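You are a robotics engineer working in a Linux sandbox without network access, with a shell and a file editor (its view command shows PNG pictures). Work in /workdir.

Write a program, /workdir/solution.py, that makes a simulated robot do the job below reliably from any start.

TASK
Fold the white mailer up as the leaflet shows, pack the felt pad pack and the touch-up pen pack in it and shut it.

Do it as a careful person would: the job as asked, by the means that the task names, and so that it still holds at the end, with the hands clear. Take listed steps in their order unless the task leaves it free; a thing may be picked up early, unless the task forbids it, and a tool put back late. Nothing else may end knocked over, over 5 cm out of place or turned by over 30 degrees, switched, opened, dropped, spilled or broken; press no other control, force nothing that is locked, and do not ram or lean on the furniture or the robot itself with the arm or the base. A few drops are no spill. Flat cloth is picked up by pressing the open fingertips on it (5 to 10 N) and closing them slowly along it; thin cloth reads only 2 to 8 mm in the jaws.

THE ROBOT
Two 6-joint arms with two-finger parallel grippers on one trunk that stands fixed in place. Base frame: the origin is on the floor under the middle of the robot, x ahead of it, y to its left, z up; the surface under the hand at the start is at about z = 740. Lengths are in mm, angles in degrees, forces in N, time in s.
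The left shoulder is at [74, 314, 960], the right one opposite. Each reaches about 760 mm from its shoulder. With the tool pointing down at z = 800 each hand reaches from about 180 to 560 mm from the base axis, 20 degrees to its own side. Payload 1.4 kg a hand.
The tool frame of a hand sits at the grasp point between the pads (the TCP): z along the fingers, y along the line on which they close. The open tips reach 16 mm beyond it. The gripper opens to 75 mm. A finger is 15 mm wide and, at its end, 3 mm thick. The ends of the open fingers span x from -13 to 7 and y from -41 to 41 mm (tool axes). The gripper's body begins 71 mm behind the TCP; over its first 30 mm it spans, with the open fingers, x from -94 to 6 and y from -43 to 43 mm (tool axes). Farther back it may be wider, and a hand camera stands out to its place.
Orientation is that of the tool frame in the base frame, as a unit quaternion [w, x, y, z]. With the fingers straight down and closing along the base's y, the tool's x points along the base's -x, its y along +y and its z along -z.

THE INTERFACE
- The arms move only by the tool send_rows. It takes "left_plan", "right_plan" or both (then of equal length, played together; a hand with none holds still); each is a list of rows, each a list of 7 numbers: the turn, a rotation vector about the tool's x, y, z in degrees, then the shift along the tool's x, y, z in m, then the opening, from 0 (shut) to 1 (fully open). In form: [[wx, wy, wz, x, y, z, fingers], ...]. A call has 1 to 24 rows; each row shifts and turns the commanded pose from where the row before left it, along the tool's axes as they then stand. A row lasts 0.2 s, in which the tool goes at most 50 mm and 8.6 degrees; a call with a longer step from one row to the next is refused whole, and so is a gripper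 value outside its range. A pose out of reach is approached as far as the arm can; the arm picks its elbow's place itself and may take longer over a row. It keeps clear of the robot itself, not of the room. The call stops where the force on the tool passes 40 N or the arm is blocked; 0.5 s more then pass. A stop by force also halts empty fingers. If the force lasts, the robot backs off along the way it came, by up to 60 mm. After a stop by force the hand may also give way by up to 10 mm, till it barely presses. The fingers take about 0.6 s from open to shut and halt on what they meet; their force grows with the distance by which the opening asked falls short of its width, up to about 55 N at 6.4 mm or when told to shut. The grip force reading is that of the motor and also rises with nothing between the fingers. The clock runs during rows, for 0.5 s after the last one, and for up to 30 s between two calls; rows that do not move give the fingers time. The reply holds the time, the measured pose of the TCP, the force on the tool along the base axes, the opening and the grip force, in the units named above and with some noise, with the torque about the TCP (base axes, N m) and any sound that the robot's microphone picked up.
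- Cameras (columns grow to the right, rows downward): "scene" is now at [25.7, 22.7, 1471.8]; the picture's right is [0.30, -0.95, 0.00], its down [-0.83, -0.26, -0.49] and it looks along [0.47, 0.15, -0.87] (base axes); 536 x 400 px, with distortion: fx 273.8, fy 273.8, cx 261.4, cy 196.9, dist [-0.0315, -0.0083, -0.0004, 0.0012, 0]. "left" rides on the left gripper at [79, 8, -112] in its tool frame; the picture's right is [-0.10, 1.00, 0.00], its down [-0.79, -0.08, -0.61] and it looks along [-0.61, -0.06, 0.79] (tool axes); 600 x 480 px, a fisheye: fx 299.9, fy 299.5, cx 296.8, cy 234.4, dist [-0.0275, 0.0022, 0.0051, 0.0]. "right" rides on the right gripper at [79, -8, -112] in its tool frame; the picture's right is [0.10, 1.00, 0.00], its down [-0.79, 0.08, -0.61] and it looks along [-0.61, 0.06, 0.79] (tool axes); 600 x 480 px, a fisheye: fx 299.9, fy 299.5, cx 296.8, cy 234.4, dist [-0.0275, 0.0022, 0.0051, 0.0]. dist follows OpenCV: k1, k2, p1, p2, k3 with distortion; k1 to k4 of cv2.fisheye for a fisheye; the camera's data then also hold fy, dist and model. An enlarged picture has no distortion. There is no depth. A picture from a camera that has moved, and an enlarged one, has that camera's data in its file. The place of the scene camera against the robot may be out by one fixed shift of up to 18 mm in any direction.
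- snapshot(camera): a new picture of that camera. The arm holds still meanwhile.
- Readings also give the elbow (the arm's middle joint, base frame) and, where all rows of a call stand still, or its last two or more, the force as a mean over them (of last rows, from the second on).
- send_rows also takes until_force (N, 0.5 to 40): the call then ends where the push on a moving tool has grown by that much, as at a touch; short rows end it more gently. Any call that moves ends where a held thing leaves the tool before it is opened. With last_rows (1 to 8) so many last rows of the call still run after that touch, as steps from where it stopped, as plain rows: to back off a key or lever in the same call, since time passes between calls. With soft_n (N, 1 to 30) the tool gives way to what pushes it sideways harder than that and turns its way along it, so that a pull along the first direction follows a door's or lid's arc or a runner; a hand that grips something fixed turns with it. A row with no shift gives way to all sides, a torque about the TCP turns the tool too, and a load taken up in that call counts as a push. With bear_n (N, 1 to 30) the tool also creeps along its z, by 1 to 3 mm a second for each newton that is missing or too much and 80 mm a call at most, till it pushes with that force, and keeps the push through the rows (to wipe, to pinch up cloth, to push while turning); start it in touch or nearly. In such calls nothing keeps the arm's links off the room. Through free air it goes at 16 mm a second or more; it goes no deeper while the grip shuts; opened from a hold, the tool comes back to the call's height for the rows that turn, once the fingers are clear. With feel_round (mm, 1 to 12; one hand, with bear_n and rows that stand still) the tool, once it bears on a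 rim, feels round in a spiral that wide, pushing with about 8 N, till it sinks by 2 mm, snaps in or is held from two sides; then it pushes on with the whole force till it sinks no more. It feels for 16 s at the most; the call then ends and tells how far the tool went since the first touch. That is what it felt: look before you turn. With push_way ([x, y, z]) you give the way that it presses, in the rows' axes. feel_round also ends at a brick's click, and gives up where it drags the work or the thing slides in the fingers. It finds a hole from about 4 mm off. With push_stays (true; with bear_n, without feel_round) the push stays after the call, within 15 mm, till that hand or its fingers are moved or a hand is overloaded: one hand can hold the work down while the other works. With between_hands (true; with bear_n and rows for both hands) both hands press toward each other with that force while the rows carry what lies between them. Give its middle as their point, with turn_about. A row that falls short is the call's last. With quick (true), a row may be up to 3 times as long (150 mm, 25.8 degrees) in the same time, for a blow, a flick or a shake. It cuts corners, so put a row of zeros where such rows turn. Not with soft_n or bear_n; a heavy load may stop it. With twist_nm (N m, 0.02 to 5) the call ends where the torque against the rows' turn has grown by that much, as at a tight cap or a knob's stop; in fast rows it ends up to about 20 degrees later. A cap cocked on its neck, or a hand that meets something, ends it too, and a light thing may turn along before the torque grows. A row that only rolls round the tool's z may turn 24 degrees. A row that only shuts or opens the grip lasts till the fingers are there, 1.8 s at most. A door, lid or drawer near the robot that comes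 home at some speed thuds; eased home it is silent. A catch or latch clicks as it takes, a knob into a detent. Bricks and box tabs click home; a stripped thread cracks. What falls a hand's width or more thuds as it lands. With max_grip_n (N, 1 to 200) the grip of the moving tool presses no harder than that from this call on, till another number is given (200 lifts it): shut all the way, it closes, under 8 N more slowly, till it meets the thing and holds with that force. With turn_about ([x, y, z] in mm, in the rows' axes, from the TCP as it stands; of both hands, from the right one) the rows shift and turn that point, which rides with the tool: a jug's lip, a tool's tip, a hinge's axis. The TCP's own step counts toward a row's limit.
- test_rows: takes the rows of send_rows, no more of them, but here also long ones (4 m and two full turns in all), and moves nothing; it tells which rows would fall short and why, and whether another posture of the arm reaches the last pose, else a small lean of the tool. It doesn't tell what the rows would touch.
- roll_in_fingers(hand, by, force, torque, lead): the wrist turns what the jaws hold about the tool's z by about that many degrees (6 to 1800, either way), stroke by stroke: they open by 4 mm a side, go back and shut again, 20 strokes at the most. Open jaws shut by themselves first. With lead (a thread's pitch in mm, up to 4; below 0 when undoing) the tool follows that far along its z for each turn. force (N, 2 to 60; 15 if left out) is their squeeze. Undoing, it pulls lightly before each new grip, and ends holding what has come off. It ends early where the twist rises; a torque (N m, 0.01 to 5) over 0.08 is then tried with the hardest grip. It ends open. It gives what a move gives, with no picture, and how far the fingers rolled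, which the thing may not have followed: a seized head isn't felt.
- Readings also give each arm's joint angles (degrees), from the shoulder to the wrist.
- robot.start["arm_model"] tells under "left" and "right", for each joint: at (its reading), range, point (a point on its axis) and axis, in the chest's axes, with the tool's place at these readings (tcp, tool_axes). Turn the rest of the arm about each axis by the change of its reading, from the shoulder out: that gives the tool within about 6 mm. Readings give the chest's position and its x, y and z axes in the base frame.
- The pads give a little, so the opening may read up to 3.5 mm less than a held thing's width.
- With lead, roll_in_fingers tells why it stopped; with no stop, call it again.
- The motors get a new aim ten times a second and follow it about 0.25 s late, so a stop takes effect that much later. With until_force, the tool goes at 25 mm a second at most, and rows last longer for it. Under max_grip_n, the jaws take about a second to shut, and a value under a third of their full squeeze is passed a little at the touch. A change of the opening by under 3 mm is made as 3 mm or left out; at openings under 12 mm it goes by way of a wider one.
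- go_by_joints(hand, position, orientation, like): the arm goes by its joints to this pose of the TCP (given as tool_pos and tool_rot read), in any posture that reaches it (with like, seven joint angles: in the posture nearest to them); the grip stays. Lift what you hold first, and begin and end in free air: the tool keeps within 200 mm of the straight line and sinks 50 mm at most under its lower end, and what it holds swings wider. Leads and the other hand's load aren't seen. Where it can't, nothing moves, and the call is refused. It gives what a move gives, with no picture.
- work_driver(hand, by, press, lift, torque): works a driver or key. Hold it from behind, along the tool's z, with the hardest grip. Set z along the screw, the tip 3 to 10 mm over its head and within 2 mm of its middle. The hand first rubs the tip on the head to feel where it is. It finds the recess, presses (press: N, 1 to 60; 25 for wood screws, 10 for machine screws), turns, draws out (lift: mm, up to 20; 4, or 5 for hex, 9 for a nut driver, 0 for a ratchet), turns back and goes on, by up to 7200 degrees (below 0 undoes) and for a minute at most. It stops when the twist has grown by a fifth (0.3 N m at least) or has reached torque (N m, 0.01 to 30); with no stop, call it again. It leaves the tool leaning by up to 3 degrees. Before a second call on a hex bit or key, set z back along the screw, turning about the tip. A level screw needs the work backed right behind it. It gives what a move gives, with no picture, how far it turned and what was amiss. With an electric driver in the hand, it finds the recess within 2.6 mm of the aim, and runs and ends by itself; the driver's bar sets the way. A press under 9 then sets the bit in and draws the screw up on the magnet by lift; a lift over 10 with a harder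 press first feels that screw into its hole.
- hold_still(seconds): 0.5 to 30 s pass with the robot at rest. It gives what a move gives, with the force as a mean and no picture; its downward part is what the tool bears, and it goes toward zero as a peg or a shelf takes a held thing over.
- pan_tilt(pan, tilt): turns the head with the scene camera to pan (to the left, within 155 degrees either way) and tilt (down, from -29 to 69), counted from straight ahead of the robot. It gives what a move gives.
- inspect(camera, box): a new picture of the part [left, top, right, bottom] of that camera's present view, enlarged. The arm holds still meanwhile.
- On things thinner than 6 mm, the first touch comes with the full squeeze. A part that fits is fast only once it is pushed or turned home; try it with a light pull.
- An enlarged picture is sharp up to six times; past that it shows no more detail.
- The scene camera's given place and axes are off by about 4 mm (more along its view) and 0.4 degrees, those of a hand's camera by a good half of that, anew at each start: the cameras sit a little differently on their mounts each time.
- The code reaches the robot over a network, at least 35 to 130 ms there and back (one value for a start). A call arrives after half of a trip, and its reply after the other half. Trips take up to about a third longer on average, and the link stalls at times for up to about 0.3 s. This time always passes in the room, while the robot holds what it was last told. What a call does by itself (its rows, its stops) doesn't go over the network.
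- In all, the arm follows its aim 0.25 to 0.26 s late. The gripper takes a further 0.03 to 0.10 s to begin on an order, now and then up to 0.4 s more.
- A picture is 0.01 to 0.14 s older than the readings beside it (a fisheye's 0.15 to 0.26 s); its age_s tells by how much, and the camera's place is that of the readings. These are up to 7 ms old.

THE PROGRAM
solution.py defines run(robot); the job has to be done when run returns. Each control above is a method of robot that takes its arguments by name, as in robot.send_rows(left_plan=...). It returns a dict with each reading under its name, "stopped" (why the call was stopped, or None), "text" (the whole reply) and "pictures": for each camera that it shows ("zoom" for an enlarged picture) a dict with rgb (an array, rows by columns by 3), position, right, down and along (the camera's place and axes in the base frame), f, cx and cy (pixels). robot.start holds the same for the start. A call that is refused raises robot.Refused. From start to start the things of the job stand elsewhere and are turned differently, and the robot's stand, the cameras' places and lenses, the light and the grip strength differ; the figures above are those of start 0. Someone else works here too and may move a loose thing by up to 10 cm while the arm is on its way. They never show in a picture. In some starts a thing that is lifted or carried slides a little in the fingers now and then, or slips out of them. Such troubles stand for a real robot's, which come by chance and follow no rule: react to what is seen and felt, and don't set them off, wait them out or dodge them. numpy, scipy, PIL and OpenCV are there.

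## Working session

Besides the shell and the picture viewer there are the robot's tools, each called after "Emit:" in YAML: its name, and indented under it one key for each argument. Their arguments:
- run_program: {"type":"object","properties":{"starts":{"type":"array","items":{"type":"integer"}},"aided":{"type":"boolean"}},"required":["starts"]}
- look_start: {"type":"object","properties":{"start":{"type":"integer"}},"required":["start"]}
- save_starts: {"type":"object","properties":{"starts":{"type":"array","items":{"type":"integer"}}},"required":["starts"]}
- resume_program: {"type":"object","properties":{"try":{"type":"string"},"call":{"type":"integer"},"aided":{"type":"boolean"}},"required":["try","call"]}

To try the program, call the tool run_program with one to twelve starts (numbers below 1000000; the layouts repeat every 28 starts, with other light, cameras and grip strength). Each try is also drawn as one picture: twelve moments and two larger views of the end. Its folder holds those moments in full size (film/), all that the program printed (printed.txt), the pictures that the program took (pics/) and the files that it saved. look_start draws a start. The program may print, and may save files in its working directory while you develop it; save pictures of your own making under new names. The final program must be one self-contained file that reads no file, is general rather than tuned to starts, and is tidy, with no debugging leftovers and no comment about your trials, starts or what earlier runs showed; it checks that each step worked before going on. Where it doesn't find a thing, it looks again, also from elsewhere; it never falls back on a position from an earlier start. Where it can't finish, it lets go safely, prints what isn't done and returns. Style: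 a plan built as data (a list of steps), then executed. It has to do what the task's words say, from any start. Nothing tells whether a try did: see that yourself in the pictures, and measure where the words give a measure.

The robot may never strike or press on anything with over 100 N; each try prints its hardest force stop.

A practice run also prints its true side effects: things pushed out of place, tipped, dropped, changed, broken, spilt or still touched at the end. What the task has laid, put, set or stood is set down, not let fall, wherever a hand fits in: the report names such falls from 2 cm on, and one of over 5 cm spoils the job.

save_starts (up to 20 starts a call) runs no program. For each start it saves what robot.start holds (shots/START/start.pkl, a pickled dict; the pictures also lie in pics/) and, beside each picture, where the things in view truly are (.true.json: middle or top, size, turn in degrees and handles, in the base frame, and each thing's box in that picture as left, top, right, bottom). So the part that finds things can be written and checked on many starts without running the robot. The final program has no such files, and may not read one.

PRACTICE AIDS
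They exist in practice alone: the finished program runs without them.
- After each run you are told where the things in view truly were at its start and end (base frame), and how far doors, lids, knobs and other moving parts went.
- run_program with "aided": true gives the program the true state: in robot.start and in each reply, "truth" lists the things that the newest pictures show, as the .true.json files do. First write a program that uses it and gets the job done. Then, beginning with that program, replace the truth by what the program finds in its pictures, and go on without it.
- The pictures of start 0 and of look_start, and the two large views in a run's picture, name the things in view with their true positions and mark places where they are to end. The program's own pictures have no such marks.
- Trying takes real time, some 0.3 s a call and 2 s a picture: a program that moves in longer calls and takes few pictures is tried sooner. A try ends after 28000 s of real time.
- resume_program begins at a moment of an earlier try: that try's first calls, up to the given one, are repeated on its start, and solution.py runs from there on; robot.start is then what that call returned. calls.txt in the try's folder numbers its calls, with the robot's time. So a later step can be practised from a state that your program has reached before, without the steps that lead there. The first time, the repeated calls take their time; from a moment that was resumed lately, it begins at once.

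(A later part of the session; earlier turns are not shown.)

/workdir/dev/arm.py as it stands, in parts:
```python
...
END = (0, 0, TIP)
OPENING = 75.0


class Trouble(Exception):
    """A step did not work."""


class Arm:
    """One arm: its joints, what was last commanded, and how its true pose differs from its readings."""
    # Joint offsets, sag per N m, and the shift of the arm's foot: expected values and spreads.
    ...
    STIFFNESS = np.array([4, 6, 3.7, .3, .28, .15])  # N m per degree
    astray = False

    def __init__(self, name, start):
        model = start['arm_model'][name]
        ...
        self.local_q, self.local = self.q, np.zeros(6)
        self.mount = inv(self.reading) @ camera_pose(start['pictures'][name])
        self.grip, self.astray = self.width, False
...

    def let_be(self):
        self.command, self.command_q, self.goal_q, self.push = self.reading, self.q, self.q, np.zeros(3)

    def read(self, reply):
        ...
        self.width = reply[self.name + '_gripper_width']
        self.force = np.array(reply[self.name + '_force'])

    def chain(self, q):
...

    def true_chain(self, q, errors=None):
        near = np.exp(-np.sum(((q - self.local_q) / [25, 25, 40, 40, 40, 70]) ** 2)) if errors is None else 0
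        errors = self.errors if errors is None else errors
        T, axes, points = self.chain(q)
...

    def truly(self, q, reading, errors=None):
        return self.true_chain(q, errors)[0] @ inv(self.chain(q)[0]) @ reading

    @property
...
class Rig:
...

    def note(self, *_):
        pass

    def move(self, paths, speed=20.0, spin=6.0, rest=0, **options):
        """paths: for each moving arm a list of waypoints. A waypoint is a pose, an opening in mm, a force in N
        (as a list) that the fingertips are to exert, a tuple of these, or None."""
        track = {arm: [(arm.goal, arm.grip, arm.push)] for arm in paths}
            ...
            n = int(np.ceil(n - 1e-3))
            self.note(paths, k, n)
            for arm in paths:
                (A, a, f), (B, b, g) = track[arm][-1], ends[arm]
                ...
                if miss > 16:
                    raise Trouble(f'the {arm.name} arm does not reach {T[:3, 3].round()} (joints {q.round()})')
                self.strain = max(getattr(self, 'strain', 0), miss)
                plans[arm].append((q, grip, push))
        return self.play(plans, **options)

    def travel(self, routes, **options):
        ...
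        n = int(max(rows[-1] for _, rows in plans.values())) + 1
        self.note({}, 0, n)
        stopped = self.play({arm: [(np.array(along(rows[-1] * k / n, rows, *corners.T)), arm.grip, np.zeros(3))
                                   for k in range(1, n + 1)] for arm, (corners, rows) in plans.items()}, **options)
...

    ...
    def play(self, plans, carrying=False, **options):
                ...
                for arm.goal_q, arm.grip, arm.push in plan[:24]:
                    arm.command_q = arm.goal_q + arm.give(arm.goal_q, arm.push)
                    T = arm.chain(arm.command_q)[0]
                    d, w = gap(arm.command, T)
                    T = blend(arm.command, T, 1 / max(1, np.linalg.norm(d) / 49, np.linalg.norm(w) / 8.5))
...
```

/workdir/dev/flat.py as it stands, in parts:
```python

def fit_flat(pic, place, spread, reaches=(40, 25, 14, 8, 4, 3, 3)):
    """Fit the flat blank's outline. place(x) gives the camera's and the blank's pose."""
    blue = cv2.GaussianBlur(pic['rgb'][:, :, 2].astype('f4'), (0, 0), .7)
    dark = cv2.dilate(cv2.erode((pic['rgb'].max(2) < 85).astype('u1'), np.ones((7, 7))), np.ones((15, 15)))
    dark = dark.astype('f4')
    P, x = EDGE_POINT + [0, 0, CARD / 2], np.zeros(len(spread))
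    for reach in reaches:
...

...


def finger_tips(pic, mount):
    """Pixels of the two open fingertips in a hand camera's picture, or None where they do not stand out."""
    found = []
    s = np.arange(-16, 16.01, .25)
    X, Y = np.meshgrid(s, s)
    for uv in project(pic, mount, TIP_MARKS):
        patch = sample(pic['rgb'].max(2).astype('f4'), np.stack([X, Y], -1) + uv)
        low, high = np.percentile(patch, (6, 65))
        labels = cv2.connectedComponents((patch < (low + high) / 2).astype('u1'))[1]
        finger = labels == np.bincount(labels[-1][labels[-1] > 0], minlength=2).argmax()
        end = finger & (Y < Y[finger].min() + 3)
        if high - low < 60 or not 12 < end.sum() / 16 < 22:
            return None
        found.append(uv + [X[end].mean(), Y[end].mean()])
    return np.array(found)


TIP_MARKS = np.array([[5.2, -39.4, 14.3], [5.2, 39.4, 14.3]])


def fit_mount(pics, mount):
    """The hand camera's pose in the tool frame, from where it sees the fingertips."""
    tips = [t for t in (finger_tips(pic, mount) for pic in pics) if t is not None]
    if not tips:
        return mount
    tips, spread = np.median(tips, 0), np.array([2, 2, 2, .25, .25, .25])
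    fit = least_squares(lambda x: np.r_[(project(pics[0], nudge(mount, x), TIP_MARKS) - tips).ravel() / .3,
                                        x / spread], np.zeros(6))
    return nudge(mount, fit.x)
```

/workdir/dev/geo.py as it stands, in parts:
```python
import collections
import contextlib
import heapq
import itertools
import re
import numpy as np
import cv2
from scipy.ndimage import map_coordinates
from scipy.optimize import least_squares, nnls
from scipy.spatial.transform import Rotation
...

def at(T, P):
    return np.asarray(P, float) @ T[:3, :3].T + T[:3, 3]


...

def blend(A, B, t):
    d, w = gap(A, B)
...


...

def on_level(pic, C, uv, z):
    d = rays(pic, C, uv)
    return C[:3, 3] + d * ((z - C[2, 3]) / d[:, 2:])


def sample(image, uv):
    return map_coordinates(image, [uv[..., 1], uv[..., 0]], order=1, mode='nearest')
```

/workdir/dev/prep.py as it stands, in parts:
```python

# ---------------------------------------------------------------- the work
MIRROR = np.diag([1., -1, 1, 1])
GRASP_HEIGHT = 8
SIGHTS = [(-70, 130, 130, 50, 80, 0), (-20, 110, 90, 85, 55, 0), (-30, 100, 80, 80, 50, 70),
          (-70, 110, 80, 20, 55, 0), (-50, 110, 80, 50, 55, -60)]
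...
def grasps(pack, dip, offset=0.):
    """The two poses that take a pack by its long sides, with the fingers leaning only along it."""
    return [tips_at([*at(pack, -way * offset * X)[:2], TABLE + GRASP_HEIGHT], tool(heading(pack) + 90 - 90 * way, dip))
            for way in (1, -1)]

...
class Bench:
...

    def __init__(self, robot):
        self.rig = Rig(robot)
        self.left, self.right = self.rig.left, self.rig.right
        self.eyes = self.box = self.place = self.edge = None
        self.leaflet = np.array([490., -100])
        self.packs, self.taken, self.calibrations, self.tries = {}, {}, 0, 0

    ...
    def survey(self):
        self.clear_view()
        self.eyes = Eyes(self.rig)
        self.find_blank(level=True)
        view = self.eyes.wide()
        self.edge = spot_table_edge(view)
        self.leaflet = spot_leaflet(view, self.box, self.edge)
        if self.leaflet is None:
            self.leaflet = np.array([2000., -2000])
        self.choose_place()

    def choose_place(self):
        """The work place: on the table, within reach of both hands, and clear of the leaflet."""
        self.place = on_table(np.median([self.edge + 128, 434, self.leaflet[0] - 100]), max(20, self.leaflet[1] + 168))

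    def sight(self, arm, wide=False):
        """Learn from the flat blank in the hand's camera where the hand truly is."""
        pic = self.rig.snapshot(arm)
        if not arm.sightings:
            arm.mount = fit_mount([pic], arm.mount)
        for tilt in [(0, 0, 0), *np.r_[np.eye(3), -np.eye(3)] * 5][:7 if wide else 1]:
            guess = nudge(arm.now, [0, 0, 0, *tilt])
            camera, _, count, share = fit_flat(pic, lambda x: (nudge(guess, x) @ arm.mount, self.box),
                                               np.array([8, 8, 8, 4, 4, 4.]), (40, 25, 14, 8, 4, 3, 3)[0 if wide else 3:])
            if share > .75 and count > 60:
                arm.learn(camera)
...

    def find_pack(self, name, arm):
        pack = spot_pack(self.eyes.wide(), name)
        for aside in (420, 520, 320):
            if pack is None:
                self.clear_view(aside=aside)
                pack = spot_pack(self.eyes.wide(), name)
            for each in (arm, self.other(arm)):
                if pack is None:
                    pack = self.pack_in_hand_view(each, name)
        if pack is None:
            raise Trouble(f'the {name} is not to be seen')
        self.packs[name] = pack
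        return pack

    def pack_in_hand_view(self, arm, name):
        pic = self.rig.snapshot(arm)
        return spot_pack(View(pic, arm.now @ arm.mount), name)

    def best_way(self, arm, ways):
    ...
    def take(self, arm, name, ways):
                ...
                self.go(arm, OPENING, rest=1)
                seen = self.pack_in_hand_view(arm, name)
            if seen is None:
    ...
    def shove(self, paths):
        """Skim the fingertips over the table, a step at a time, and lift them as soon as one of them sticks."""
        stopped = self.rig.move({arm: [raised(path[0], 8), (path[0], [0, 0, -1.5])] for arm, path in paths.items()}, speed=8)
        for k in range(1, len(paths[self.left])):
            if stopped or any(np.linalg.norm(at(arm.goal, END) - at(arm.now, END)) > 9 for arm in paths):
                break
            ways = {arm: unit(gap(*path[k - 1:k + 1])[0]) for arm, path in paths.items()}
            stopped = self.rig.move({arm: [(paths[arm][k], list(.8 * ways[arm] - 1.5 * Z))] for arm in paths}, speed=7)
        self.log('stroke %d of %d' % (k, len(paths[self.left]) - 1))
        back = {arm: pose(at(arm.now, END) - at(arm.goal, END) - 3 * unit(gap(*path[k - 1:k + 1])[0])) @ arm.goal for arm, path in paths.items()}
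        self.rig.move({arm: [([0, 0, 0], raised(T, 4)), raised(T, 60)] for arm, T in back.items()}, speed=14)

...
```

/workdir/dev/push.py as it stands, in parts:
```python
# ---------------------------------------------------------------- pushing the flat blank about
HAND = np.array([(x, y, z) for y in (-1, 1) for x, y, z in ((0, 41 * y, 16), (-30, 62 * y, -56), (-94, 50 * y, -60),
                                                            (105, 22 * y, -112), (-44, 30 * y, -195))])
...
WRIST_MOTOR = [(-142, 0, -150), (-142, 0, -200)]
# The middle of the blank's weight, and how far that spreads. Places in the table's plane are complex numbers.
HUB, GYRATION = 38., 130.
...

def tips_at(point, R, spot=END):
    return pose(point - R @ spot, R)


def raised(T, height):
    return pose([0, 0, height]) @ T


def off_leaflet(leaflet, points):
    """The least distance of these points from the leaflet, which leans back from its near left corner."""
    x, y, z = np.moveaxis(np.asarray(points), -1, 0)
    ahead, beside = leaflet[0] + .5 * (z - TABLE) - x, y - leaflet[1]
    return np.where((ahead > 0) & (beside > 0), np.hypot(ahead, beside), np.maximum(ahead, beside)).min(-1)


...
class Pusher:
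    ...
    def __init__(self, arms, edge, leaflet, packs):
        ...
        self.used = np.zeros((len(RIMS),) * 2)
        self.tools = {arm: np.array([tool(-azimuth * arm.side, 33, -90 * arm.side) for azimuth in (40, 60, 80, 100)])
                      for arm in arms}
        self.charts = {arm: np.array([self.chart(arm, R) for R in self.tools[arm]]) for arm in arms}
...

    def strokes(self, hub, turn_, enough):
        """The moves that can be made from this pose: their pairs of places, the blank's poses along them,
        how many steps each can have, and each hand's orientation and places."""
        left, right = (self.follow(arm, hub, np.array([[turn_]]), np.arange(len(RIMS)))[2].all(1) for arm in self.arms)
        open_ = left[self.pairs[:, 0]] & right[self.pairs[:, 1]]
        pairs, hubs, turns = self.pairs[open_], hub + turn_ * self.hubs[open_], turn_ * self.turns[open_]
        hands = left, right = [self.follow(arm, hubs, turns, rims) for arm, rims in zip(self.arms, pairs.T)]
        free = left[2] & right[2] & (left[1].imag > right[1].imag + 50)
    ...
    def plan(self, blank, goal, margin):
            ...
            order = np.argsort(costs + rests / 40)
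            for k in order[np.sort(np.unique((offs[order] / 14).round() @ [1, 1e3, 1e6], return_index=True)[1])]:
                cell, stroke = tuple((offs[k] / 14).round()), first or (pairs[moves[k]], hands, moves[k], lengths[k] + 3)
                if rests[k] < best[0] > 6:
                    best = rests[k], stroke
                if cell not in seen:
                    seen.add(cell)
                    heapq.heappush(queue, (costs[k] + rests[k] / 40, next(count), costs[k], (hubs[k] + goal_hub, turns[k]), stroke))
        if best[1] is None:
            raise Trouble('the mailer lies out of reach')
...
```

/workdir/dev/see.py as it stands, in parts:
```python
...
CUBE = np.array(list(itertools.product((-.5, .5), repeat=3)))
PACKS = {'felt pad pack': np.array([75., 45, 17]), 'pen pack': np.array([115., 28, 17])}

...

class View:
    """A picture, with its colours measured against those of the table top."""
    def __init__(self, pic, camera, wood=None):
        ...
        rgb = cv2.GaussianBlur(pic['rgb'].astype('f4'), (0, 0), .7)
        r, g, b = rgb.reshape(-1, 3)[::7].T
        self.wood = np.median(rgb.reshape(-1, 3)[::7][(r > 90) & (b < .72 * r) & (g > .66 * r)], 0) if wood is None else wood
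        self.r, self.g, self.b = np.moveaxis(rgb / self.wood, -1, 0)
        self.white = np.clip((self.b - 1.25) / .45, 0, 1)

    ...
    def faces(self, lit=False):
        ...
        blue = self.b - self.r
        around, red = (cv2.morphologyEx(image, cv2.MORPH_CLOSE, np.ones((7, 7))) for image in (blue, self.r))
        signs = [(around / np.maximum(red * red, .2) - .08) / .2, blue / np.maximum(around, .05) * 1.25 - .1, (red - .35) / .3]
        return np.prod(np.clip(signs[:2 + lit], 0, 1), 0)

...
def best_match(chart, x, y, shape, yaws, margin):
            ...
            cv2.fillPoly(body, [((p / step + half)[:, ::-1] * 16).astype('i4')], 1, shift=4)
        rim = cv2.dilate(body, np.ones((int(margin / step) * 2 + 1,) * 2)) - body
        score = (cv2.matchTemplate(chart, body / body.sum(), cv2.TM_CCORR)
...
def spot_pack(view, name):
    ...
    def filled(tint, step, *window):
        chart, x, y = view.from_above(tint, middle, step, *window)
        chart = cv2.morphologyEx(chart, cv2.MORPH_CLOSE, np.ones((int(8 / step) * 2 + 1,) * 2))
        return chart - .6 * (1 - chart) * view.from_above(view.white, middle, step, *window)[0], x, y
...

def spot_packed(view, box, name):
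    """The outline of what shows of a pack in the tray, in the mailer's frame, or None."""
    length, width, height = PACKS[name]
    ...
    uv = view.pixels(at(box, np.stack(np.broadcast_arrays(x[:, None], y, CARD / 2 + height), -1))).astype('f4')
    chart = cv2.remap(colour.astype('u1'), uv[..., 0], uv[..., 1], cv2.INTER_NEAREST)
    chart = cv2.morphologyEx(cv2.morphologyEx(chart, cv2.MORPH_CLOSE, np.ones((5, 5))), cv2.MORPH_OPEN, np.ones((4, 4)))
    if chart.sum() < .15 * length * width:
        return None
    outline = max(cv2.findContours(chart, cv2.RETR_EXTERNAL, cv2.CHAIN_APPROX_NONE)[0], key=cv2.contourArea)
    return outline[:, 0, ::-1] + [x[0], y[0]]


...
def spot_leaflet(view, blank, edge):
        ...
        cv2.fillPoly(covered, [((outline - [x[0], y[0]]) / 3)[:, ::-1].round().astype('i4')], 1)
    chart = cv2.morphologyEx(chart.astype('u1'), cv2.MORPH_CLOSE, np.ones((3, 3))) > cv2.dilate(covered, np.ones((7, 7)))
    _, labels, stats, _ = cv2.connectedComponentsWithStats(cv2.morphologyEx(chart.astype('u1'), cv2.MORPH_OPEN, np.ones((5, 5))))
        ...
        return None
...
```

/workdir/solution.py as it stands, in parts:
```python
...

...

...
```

```bash
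mkdir -p /workdir/fin && cd /workdir/fin && cp ../dev/{geo,arm,see,track,push,prep,main,dbg,aided}.py . && cat > /tmp/ef.py <<'E'
def sub(f,a,b,n=1):
    p='/workdir/fin/'+f+'.py'; s=open(p).read(); assert s.count(a)>=1,(f,a); assert n==0 or s.count(a)==n,(f,a,s.count(a)); open(p,'w').write(s.replace(a,b))
E
cat > /tmp/e1.py <<'E'
import sys; sys.path.insert(0,'/tmp')
from ef import sub
sub('geo','import collections\n','''"""Fold the white mailer as its leaflet shows, pack the felt pad pack and the pen pack in it and shut it.

PLAN, at the end of this file, lists the steps. Each is checked in the head camera's picture and done again if need be.
Lengths are in mm, angles in degrees and forces in N. A pose is a 4 x 4 matrix.
"""
import collections
''')
sub('geo','import re\nimport numpy as np\nimport cv2\n','import re\n\nimport cv2\nimport numpy as np\n')
sub('geo','def at(T, P):\n','def at(T, P):\n    """Where the points P of a body lie when it stands at pose T."""\n')
sub('geo','def blend(A, B, t):','''def raised(T, height):
    return pose([0, 0, height]) @ T


def blend(A, B, t):''')
sub('geo','def sample(image, uv):','def sample(image, uv):')
sub('geo','def on_level(pic, C, uv, z):\n','def on_level(pic, C, uv, z):\n    """The points at height z that the pixels uv show."""\n')

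sub('arm','''OPENING = 75.0

''','''OPENING = 75.0
# In the tool frame: marks on the open fingertips, the outermost points of the hand, the wrist and its motor.
TIP_MARKS = np.array([[5.2, -39.4, 14.3], [5.2, 39.4, 14.3]])
HAND = np.array([(x, y, z) for y in (-1, 1) for x, y, z in ((0, 41 * y, 16), (-30, 62 * y, -56), (-94, 50 * y, -60),
                                                            (105, 22 * y, -112), (-44, 30 * y, -195))])
WRIST = (-44, 0, -166)
WRIST_MOTOR = [(-142, 0, -150), (-142, 0, -200)]

''')
sub('arm','''    astray = False

    def __init__''','''
    def __init__''')
sub('arm','    def let_be(self):\n','    def let_be(self):\n        """Take the present readings as what is commanded."""\n')
sub('arm','        self.command, self.command_q, self.goal_q, self.push = self.reading, self.q, self.q, np.zeros(3)','        self.command, self.goal_q, self.push = self.reading, self.q, np.zeros(3)')
sub('arm','''                    arm.command_q = arm.goal_q + arm.give(arm.goal_q, arm.push)
                    T = arm.chain(arm.command_q)[0]
''','''                    T = arm.chain(arm.goal_q + arm.give(arm.goal_q, arm.push))[0]
''')
sub('arm',"        self.force = np.array(reply[self.name + '_force'])\n",'')
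sub('arm','    def true_chain(self, q, errors=None):\n','    def true_chain(self, q, errors=None):\n        """The same as they truly stand, with the joints\' offsets and their sag under the arm\'s weight."""\n')
sub('arm','    def truly(self, q, reading, errors=None):\n','    def truly(self, q, reading, errors=None):\n        """The true pose of the tool that goes with these readings."""\n')
sub('arm','''    def note(self, *_):
        pass

''','')
sub('arm','            self.note(paths, k, n)\n','')
sub('arm',"                self.strain = max(getattr(self, 'strain', 0), miss)\n",'')
sub('arm','        self.note({}, 0, n)\n','')
sub('arm',"{T[:3, 3].round()} (joints {q.round()})')","{T[:3, 3].round()}')")
sub('arm','''        (as a list) that the fingertips are to exert, a tuple of these, or None."""''','''        (as a list) that the fingertips are to exert, a tuple of these, or None. Tells why it stopped, if it did."""''')

flat=open('/workdir/dev/flat.py').read()
flat=flat[:flat.index('def finger_tips')]+'''def finger_tips(pic, mount):
    """Pixels of the two open fingertips in a hand camera's picture, or None where they do not stand out."""
    found = []
    u, v = np.meshgrid(*[np.arange(-16, 16.01, .25)] * 2)
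    for uv in project(pic, mount, TIP_MARKS):
        patch = sample(pic['rgb'].max(2).astype('f4'), np.stack([u, v], -1) + uv)
        low, high = np.percentile(patch, (6, 65))
        labels = cv2.connectedComponents((patch < (low + high) / 2).astype('u1'))[1]
        finger = labels == np.bincount(labels[-1][labels[-1] > 0], minlength=2).argmax()
        if high - low < 60 or not finger.any():
            return None
        end = finger & (v < v[finger].min() + 3)
        if not 12 < end.sum() / 16 < 22:
            return None
        found.append(uv + [u[end].mean(), v[end].mean()])
    return np.array(found)


def fit_mount(pic, mount):
    """The hand camera's pose in the tool frame, from where it sees the fingertips."""
    tips, spread = finger_tips(pic, mount), np.array([2, 2, 2, .25, .25, .25])
    if tips is None:
        return mount

    def misfit(x):
        return np.r_[(project(pic, nudge(mount, x), TIP_MARKS) - tips).ravel() / .3, x / spread]
    return nudge(mount, least_squares(misfit, np.zeros(6)).x)
'''
flat=flat.replace('''    """Fit the flat blank's outline. place(x) gives the camera's and the blank's pose."""''','''    """Fit the flat blank's outline; place(x) gives the camera's and the blank's pose for the unknowns x.
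    Returns both poses, and the number and the share of the edge points that agree with them."""''')
open('/workdir/fin/see.py','a').write(flat)

sub('see','''        r, g, b = rgb.reshape(-1, 3)[::7].T
        self.wood = np.median(rgb.reshape(-1, 3)[::7][(r > 90) & (b < .72 * r) & (g > .66 * r)], 0) if wood is None else wood
        self.r, self.g, self.b = np.moveaxis(rgb / self.wood, -1, 0)
''','''        if wood is None:
            r, g, b = colours = rgb.reshape(-1, 3)[::7].T
            wood = np.median(colours.T[(r > 90) & (b < .72 * r) & (g > .66 * r)], 0)
        self.wood = wood
        self.r, self.g, self.b = np.moveaxis(rgb / wood, -1, 0)
''')
sub('see','''        around, red = (cv2.morphologyEx(image, cv2.MORPH_CLOSE, np.ones((7, 7))) for image in (blue, self.r))
        signs = [(around / np.maximum(red * red, .2) - .08) / .2, blue / np.maximum(around, .05) * 1.25 - .1, (red - .35) / .3]
''','''        around, red = closed(blue, 7), closed(self.r, 7)
        signs = [(around / np.maximum(red * red, .2) - .08) / .2, blue / np.maximum(around, .05) * 1.25 - .1,
                 (red - .35) / .3]
''')
sub('see','class View:','''def closed(image, size):
    """The image with its small gaps filled."""
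    return cv2.morphologyEx(image, cv2.MORPH_CLOSE, np.ones((size, size)))


def opened(image, size):
    """The image without its small specks."""
    return cv2.morphologyEx(image, cv2.MORPH_OPEN, np.ones((size, size)))


def grown(image, size):
    return cv2.dilate(image, np.ones((size, size)))


class View:''')
sub('see',"cv2.dilate(body, np.ones((int(margin / step) * 2 + 1,) * 2)) - body","grown(body, int(margin / step) * 2 + 1) - body")
sub('see',"chart = cv2.morphologyEx(chart, cv2.MORPH_CLOSE, np.ones((int(8 / step) * 2 + 1,) * 2))","chart = closed(chart, int(8 / step) * 2 + 1)")
sub('see','''    chart = cv2.remap(colour.astype('u1'), uv[..., 0], uv[..., 1], cv2.INTER_NEAREST)
    chart = cv2.morphologyEx(cv2.morphologyEx(chart, cv2.MORPH_CLOSE, np.ones((5, 5))), cv2.MORPH_OPEN, np.ones((4, 4)))
    if chart.sum() < .15 * length * width:
        return None
    outline = max(cv2.findContours(chart, cv2.RETR_EXTERNAL, cv2.CHAIN_APPROX_NONE)[0], key=cv2.contourArea)
    return outline[:, 0, ::-1] + [x[0], y[0]]
''','''    chart = cv2.remap(colour.astype('u1'), uv[..., 0], uv[..., 1], cv2.INTER_NEAREST)
    return opened(closed(chart, 5), 4).sum() >= .15 * length * width
''')
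sub('see','''def spot_packed(view, box, name):
    """The outline of what shows of a pack in the tray, in the mailer's frame, or None."""''','''def shows_in_tray(view, box, name):
    """Whether enough of this pack shows in the mailer's tray."""''')
sub('see','''    chart = cv2.morphologyEx(chart.astype('u1'), cv2.MORPH_CLOSE, np.ones((3, 3))) > cv2.dilate(covered, np.ones((7, 7)))
    _, labels, stats, _ = cv2.connectedComponentsWithStats(cv2.morphologyEx(chart.astype('u1'), cv2.MORPH_OPEN, np.ones((5, 5))))
''','''    chart = closed(chart.astype('u1'), 3) > grown(covered, 7)
    _, labels, stats, _ = cv2.connectedComponentsWithStats(opened(chart.astype('u1'), 5))
''')
sub('see','''    dark = cv2.dilate(cv2.erode((pic['rgb'].max(2) < 85).astype('u1'), np.ones((7, 7))), np.ones((15, 15)))
    dark = dark.astype('f4')
''','''    dark = grown(opened((pic['rgb'].max(2) < 85).astype('u1'), 7), 9).astype('f4')
''')
E
python /tmp/e1.py
cat > track.py <<'E'


# ---------------------------------------------------------------- following the folds
def flat_labels():
    """Which panel lies at each millimetre of the flat blank."""
    labels = np.full((460, 460), -1, 'i4')
    for k, panel in enumerate(PANELS.values()):
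        cv2.fillPoly(labels, [((panel[3] + [150, 230])[:, ::-1] * 16).astype('i4')], k, shift=4)
    return labels


def panel_faces(point, axis, outline):
    """A panel's outer face, which ends where the bend begins, its middle and its inner face."""
    outer = outline + 3 * np.cross(Z, axis)[:2] * (np.abs((outline - point[:2]) @ axis[1::-1]) < .1)[:, None]
    loops = (outer, -CARD / 2), (outline, 0), (outline, CARD / 2)
    return np.array([[(x, y, z, 1) for x, y in loop] for loop, z in loops])


LABELS = flat_labels()
FACES = [panel_faces(*panel[1:]) for panel in PANELS.values()]
CUTS = np.stack([EDGE_POINT + a * np.cross(Z, EDGE_NORMAL) + b * Z
                 for a, b in ((-2, -1), (2, -1), (2, 1), (-2, 1))], 1)
CUT_SHADE = 90
MOUTH = np.array([(-50, -85, 58, 1), (50, -85, 58, 1), (50, 85, 58, 1), (-50, 85, 58, 1)])
# The change of a fold that moves the card by about a millimetre.
PER_MM = {'floor': .5, 'back': .4, 'lid': .5, 'outer': .6}


def uncovered(view, arms):
    """The pixels in which neither an arm nor a pack stands."""
    def disc(image, P, radius):
        size = radius * view.pic['f'] / max(at(inv(view.camera), P)[2], 100)
        cv2.circle(image, view.pixels(P).clip(-9999, 9999).astype(int), int(size), 1, -1)
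    covered, near = np.zeros((2, *view.r.shape), 'u1')
    hand = [*itertools.product((-80, -40, 0), (-50, 0, 50), (-55, -100)),
            *itertools.product([-10], (-35, 0, 35), [-10]), WRIST, (85, 0, -115)]
    for T, _, points in arms:
        wrist = at(T, WRIST)
        motor = unit(points[4] - wrist)
        for a, b, radius in ((points[2], points[3], 56), (points[3], wrist, 45),
                             (wrist + 50 * motor, wrist + 85 * motor, 40), (*at(T, [[0, 0, -122], [85, 0, -120]]), 13)):
            for P in np.linspace(a, b, 12):
                disc(covered, P, radius)
        for P in at(T, hand):
            disc(near, P, 48)
    packs = (view.tint('pen pack')[0] > .6) | (view.tint('felt pad pack')[1] > .6) & (view.r < .5)
    packs = grown(opened(packs.astype('u1'), 7), 5)
    dark = grown(opened((view.r < .62).astype('u1'), 9), 9)
    return 1 - (covered | packs | near & dark)


class Likeness:
    """Compares an enlarged picture with drawings of the mailer: its white faces, less the brown cut edges."""

    def __init__(self, view, scenery, known, lit):
        self.view, self.scenery, self.known = view, (scenery * 255).astype('u1'), known
        self.card, pic = (view.faces(lit) * 255).astype('u1'), view.pic
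        self.lens = np.array([[pic['f'], 0, pic['cx']], [0, pic['f'], pic['cy']], [0, 0, 1]]) @ inv(view.camera)[:3]

    def drawing(self, box, folds):
        """The panels, the shade in the tray as the lid comes down, and the cut edges that no panel hides."""
        def pixels(P):
            return (P[..., :2] / P[..., 2:] * 16).astype('i4')

        def paint(k):
            for face in pixels(FACES[k][int(eyes[k, 2] > 0):][:2] @ lenses[k].T):
                cv2.fillPoly(image, [face], 255, shift=4)
        poses = np.array(list(panel_poses(box, folds).values()))
        image, lenses, back = self.scenery.copy(), self.lens @ poses, np.linalg.inv(poses)
        eyes = (back @ self.view.camera[:, 3])[:, :3]
        for k in range(len(poses)):
            paint(k)
        if folds['lid'] > 15:
            cv2.fillPoly(image, [pixels(MOUTH @ lenses[0].T)], np.interp(folds['lid'], [15, 55], [255, 40]), shift=4)
            for name in ('lid', 'tuck'):
                paint(list(PANELS).index(name))
        facing = ((eyes[EDGE_PANEL] - EDGE_POINT) * EDGE_NORMAL).sum(1) > 90
        panel = EDGE_PANEL[facing]
        points = poses[panel] @ np.c_[EDGE_POINT + EDGE_NORMAL, np.ones(len(facing))][facing, :, None]
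        points = (points[..., 0] @ back.transpose(0, 2, 1))[..., :3]
        heights = eyes[:, None, 2:]
        share = (points[..., 2:] - np.sign(heights) * CARD / 2) / (points[..., 2:] - heights + 1e-9)
        crossing = np.clip(points + share * (eyes[:, None] - points) + [150.5, 230.5, 0], 0, 459).astype(int)
        covered = (LABELS[crossing[..., 0], crossing[..., 1]] == np.arange(len(poses))[:, None]) & (share[..., 0] > 0)
        cuts = CUTS[facing] @ lenses[panel, :, :3].transpose(0, 2, 1) + lenses[panel, None, :, 3]
        for cut in pixels(cuts[~covered.any(0)]):
            cv2.fillConvexPoly(image, cut, CUT_SHADE, shift=4)
        return image

    def difference(self, a, b, level):
        """Where two images differ, at a scale halved so many times; edges count for more than even shading."""
        image = cv2.subtract(a, b, mask=self.known, dtype=cv2.CV_32F)
        for _ in range(level):
            image = cv2.pyrDown(image)
        return (image - .85 * cv2.GaussianBlur(image, (0, 0), 2)).ravel() * (2 ** level / 255)

    def misfit(self, box, folds, level):
        """About how many pixels the drawing gets wrong."""
        return np.square(self.difference(self.card, self.drawing(box, folds), level)).sum()

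    def best(self, options, level):
        """Of options (pose, folds, how far-fetched), the pose and folds that are most like the picture."""
        return min(options, key=lambda option: self.misfit(*option[:2], level) + option[2])[:2]

    def refine(self, box, folds, free, levels):
        """Damped Gauss-Newton steps on blurred pictures; what the picture does not show stays as it is."""
        def state(x):
            x = x * scale
            return slid(box, x[:3]), {**folds, **{name: folds[name] + a for name, a in zip(free, x[3:])}}

        def drawn(x):
            return self.drawing(*state(x))
        scale = np.array([1, 1, .3] + [PER_MM.get(name.split()[-1], 1.2) for name in free])
        x, each = np.zeros(len(scale)), np.eye(len(scale))
        for level in levels:
            step = 2 ** level
            J = np.array([self.difference(drawn(x + d), drawn(x - d), level) for d in each * step / 2]) / step
            x += np.linalg.solve(J @ J.T + .2 * each, J @ self.difference(self.card, drawn(x), level) - .1 * x)
        return state(x)

    def likely(self, box, folds, loose, count):
        """The few settings of the loose creases that are most like the picture, and well apart."""
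        grid = np.array([*itertools.product(*loose.values())])
        options = [{**folds, **dict(zip(loose, angles))} for angles in grid]
        misfits = np.array([self.misfit(box, option, 2) for option in options])
        for _ in range(count if loose else 0):
            k = misfits.argmin()
            misfits[np.abs(grid[:, :2] - grid[k, :2]).max(1) < 16] = np.inf
            yield options[k]

    def agreement(self, box, folds):
        """How much of the drawing's contrast is found in the picture, from 0 to 1."""
        drawn, seen = (self.difference(image, self.scenery, 1) for image in (self.drawing(box, folds), self.card))
        return drawn @ seen / np.sqrt((drawn @ drawn) * (seen @ seen) + 1)

    def fit(self, box, folds, slack, loose, reach):
        """The pose and folds that the picture shows. slack: creases that may have given a little;
        loose: the angles at which others may stand; reach: how far to search."""
        def settle(box, folds):
            for name in slack:
                if name not in loose:
                    options = [(box, {**folds, name: folds[name] + a}, .5 * abs(a)) for a in range(-24, 25, 3)]
                    box, folds = self.best(options, 2)
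            return *self.refine(box, folds, free, (2, 2, 1)), 0

        def settled(box, folds, count):
            return [settle(box, option) for option in (folds, *self.likely(box, folds, loose, count))]
        free = list(dict.fromkeys([*slack, *loose]))
        found = self.best(settled(box, folds, 3), 1)
        folds = {**folds, **{name: found[1][name] for name in loose}}
        shifts, turns = range(-36 * reach, 36 * reach + 1, 12), range(-15 * reach, 15 * reach + 1, 5)
        moved = self.best([(slid(box, move), folds, .5 * np.linalg.norm(move) / reach)
                           for move in itertools.product(shifts, shifts, turns)], 3)[0]
        moved = self.refine(moved, folds, (), (3, 3, 2))[0]
        found = self.best([(*found, 0), *settled(moved, folds, 2)], 1)
        return self.refine(*found, free, (1, 1))


class Eyes:
    """The head camera, held still over the table."""

    def __init__(self, rig, pan, tilt):
        self.rig, self.levelling, self.gaze = rig, np.eye(4), (pan, tilt)
        rig.call('pan_tilt', pan=pan, tilt=tilt)
        self.whole, self.scenery = self.wide(), None

    def view(self, pic, wood=None):
        return View(pic, self.levelling @ camera_pose(pic), wood)

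    def wide(self):
        return self.view(self.rig.call('snapshot', camera='scene')['pictures']['scene'])

    def glance(self, aside):
        """A picture with the head turned aside, after which it turns back."""
        pan, tilt = self.gaze
        self.rig.call('pan_tilt', pan=pan + aside, tilt=tilt)
        view = self.wide()
        self.rig.call('pan_tilt', pan=pan, tilt=tilt)
        return view

    def zoom(self, points, margin=9):
        """An enlarged picture that holds these points."""
        uv, size = self.whole.pixels(points), np.array(self.whole.r.shape[::-1])
        half = size * min(.5, max(1 / 12, *((np.ptp(uv, axis=0) / 2 + margin) / size)))
        middle = np.clip((uv.min(0) + uv.max(0)) / 2, half, size - half)
        box = [int(v) for v in (*(middle - half), *(middle + half))]
        return self.view(self.rig.call('inspect', camera='scene', box=box)['pictures']['zoom'], self.whole.wood)

    def blank(self, level=False):
        """Pose of the flat blank, or None. It lies level, so it can also show how the camera is tilted."""
        self.whole = self.wide()
        rough = spot_blank(self.whole)
        if rough is None:
            return None
        view = self.zoom(at(rough, EDGE_POINT))
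        moved, spread = (nudge, [9, 9, 12, .5, .5, 3]) if level else (slid, [9, 9, 3.])
        _, T, count, share = fit_flat(view.pic, lambda x: (view.camera, moved(rough, x)), np.array(spread),
                                      (12, 8, 4, 3, 3))
        if count < 120 or share < .7:
            return None
        flat = on_table(*T[:2, 3], heading(T))
        self.levelling = flat @ inv(T) @ self.levelling
        covered = np.zeros(self.whole.r.shape, 'u1')
        for outline in FACES:
            cv2.fillPoly(covered, [self.whole.pixels(at(T, outline[1, :, :3])).round().astype('i4')], 1)
        self.scenery = self.whole.faces() * (1 - grown(covered, 7))
        return flat

    def mailer(self, box, folds, slack, loose):
        """The pose and folds of the mailer, which were these. It is sought farther off if they fit badly."""
        states = [folds] + [{**folds, name: a} for name, span in loose.items()
                            for a in np.linspace(span[0], span[-1], 4)]
        points = np.concatenate([at(T, outline[1, :, :3]) for state in states
                                 for T, outline in zip(panel_poses(box, state).values(), FACES)])
        best = (-1, None)
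        for reach in (1, 3):
            view = self.zoom(points, 13 * reach)
            ground = on_level(view.pic, view.camera, np.indices(view.r.shape)[::-1].reshape(2, -1).T, TABLE)
            behind = sample(self.scenery, self.whole.pixels(ground)).reshape(view.r.shape)
            known = uncovered(view, [arm.true_chain(arm.q) for arm in self.rig.arms.values()])
            likeness = Likeness(view, behind, known, lit='lid' in loose)
            found = likeness.fit(box, folds, slack, loose, reach)
            best = max(best, (likeness.agreement(*found), found), key=lambda option: option[0])
            self.rig.log(best[0])
            if best[0] > .75:
                break
        if best[0] < .5:
            raise Trouble('the mailer is not to be seen')
        return best[1]
E
cat > /tmp/e2.py <<'E'
import sys; sys.path.insert(0,'/tmp')
from ef import sub
s=open('/workdir/fin/push.py').read()
a,b=s.index('HAND = np'),s.index("# The middle of the blank's weight")
open('/workdir/fin/push.py','w').write(s[:a]+s[b:])
sub('push','''def raised(T, height):
    return pose([0, 0, height]) @ T


''','')
sub('push','''def tips_at(point, R, spot=END):
    return pose(point - R @ spot, R)


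''','')
sub('arm','''class Trouble(Exception):''','''def tips_at(point, R, spot=END):
    """The tool's pose in orientation R at which this spot of the hand lies at this point."""
    return pose(point - R @ spot, R)


class Trouble(Exception):''')
sub('push','''    """The least distance of these points from the leaflet, which leans back from its near left corner."""
    x, y, z = np.moveaxis(np.asarray(points), -1, 0)
''','''    """The least distance of these points from the leaflet, which leans back from its near left corner."""
    x, y, z = np.moveaxis(np.asarray(points), -1, 0)
    if leaflet is None:
        return np.full(x.shape[:-1], np.inf)
''')
sub('push','''        self.tools = {arm: np.array([tool(-azimuth * arm.side, 33, -90 * arm.side) for azimuth in (40, 60, 80, 100)])
''','''        self.tools = {arm: np.array([tool(-azimuth * arm.side, 33, -90 * arm.side) for azimuth in (40, 60, 80, 100)])
''')
sub('push','''            for k in order[np.sort(np.unique((offs[order] / 14).round() @ [1, 1e3, 1e6], return_index=True)[1])]:
                cell, stroke = tuple((offs[k] / 14).round()), first or (pairs[moves[k]], hands, moves[k], lengths[k] + 3)
                if rests[k] < best[0] > 6:
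                    best = rests[k], stroke
                if cell not in seen:
                    seen.add(cell)
                    heapq.heappush(queue, (costs[k] + rests[k] / 40, next(count), costs[k], (hubs[k] + goal_hub, turns[k]), stroke))
''','''            bins = (offs / 14).round() @ [1, 1e3, 1e6]
            for k in order[np.sort(np.unique(bins[order], return_index=True)[1])]:
                stroke = first or (pairs[moves[k]], hands, moves[k], lengths[k] + 3)
                if rests[k] < best[0] > 6:
                    best = rests[k], stroke
                if bins[k] not in seen:
                    seen.add(bins[k])
                    there = hubs[k] + goal_hub, turns[k]
                    heapq.heappush(queue, (costs[k] + rests[k] / 40, next(count), costs[k], there, stroke))
''')
sub('push','def strokes(self, hub, turn_, enough):','def strokes(self, hub, yaw, enough):')
sub('push','np.array([[turn_]])','np.array([[yaw]])')
sub('push','''        open_ = left[self.pairs[:, 0]] & right[self.pairs[:, 1]]
        pairs, hubs, turns = self.pairs[open_], hub + turn_ * self.hubs[open_], turn_ * self.turns[open_]
''','''        usable = left[self.pairs[:, 0]] & right[self.pairs[:, 1]]
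        pairs, hubs, turns = self.pairs[usable], hub + yaw * self.hubs[usable], yaw * self.turns[usable]
''')

sub('prep','''# ---------------------------------------------------------------- the work
MIRROR = np.diag([1., -1, 1, 1])
GRASP_HEIGHT = 8
''','''# ---------------------------------------------------------------- getting ready
GRASP_HEIGHT = 8
# The head's pan and tilt from which to look for the mailer, one after the other.
GAZES = [(0, 60), (0, 54), (15, 58), (-15, 58), (0, 66), (30, 58)]
# From where the hands' cameras look at the blank: the place against its middle, and azimuth, dip and roll.
''')
sub('prep','''    return [tips_at([*at(pack, -way * offset * X)[:2], TABLE + GRASP_HEIGHT], tool(heading(pack) + 90 - 90 * way, dip))
            for way in (1, -1)]''','''    return [tips_at([*at(pack, -way * offset * X)[:2], TABLE + GRASP_HEIGHT], tool(heading(pack) + 90 - 90 * way, dip))
            for way in (1, -1)]''')
sub('prep','''        self.eyes = self.box = self.place = self.edge = None
        self.leaflet = np.array([490., -100])
''','''        self.eyes = self.box = self.place = self.edge = self.leaflet = None
''')
sub('prep','''        self.clear_view()
        self.eyes = Eyes(self.rig)
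        self.find_blank(level=True)
        view = self.eyes.wide()
        self.edge = spot_table_edge(view)
        self.leaflet = spot_leaflet(view, self.box, self.edge)
        if self.leaflet is None:
            self.leaflet = np.array([2000., -2000])
        self.choose_place()

    def choose_place(self):
        """The work place: on the table, within reach of both hands, and clear of the leaflet."""
        self.place = on_table(np.median([self.edge + 128, 434, self.leaflet[0] - 100]), max(20, self.leaflet[1] + 168))
''','''        """Find the blank, the table's edge and the leaflet, and choose a work place that both hands reach."""
        self.clear_view()
        self.eyes = Eyes(self.rig, *GAZES[self.tries])
        self.find_blank(level=True)
        view = self.eyes.wide()
        self.edge = spot_table_edge(view)
        self.leaflet = spot_leaflet(view, self.box, self.edge)
        if self.leaflet is None:
            self.leaflet = spot_leaflet(self.eyes.glance(-25), self.box, self.edge)
        near, left = (np.inf, -np.inf) if self.leaflet is None else self.leaflet
        self.place = on_table(np.median([self.edge + 128, 434, near - 100]), max(20, left + 168))
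''')
sub('prep','fit_mount([pic], arm.mount)','fit_mount(pic, arm.mount)')
sub('prep','''        for tilt in [(0, 0, 0), *np.r_[np.eye(3), -np.eye(3)] * 5][:7 if wide else 1]:
            guess = nudge(arm.now, [0, 0, 0, *tilt])
            camera, _, count, share = fit_flat(pic, lambda x: (nudge(guess, x) @ arm.mount, self.box),
                                               np.array([8, 8, 8, 4, 4, 4.]), (40, 25, 14, 8, 4, 3, 3)[0 if wide else 3:])
''','''        tilts = [(0, 0, 0), *np.r_[np.eye(3), -np.eye(3)] * 5] if wide else [(0, 0, 0)]
        reaches = (40, 25, 14, 8, 4, 3, 3) if wide else (8, 4, 3, 3)
        for tilt in tilts:
            guess = nudge(arm.now, [0, 0, 0, *tilt])
            camera, _, count, share = fit_flat(pic, lambda x: (nudge(guess, x) @ arm.mount, self.box),
                                               np.array([8, 8, 8, 4, 4, 4.]), reaches)
''')
sub('see','def fit_flat(pic, place, spread, reaches=(40, 25, 14, 8, 4, 3, 3)):','def fit_flat(pic, place, spread, reaches):')
sub('prep','''    def find_pack(self, name, arm):
        pack = spot_pack(self.eyes.wide(), name)
        for aside in (420, 520, 320):
            if pack is None:
                self.clear_view(aside=aside)
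                pack = spot_pack(self.eyes.wide(), name)
            for each in (arm, self.other(arm)):
                if pack is None:
                    pack = self.pack_in_hand_view(each, name)
        if pack is None:
            raise Trouble(f'the {name} is not to be seen')
        self.packs[name] = pack
        return pack

    def pack_in_hand_view(self, arm, name):
        pic = self.rig.snapshot(arm)
        return spot_pack(View(pic, arm.now @ arm.mount), name)
''','''    def hand_view(self, arm):
        pic = self.rig.snapshot(arm)
        return View(pic, arm.now @ arm.mount)

    def views(self, arm):
        """Pictures of the table, from more and more places."""
        yield self.eyes.wide()
        for aside in (420, 520, 320):
            self.clear_view(aside=aside)
            yield self.eyes.wide()
            yield from map(self.hand_view, (arm, self.other(arm)))
        yield from map(self.eyes.glance, (30 * arm.side, -30 * arm.side))

    def find_pack(self, name, arm):
        for view in self.views(arm):
            pack = spot_pack(view, name)
            if pack is not None:
                self.packs[name] = pack
                return pack
        raise Trouble(f'the {name} is not to be seen')
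''')
sub('prep','self.pack_in_hand_view(arm, name)','spot_pack(self.hand_view(arm), name)',2)
sub('prep','''        back = {arm: pose(at(arm.now, END) - at(arm.goal, END) - 3 * unit(gap(*path[k - 1:k + 1])[0])) @ arm.goal for arm, path in paths.items()}
''','''        back = {arm: pose(at(arm.now, END) - at(arm.goal, END) - 3 * ways(k)[arm]) @ arm.goal for arm in paths}
''')
sub('prep','''        stopped = self.rig.move({arm: [raised(path[0], 8), (path[0], [0, 0, -1.5])] for arm, path in paths.items()}, speed=8)
''','''        def ways(k):
            return {arm: unit(gap(path[k - 1], path[k])[0]) for arm, path in paths.items()}
        stopped = self.rig.move({arm: [raised(path[0], 8), (path[0], [0, 0, -1.5])] for arm, path in paths.items()},
                                speed=8)
''')
sub('prep','''            ways = {arm: unit(gap(*path[k - 1:k + 1])[0]) for arm, path in paths.items()}
            stopped = self.rig.move({arm: [(paths[arm][k], list(.8 * ways[arm] - 1.5 * Z))] for arm in paths}, speed=7)
''','''            stopped = self.rig.move({arm: [(paths[arm][k], list(.8 * way - 1.5 * Z))] for arm, way in ways(k).items()},
                                    speed=7)
''')
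E
python /tmp/e2.py; awk 'length>120{print FILENAME":"FNR": "length}' geo.py arm.py see.py track.py push.py prep.py
```

```text
(no output)
```

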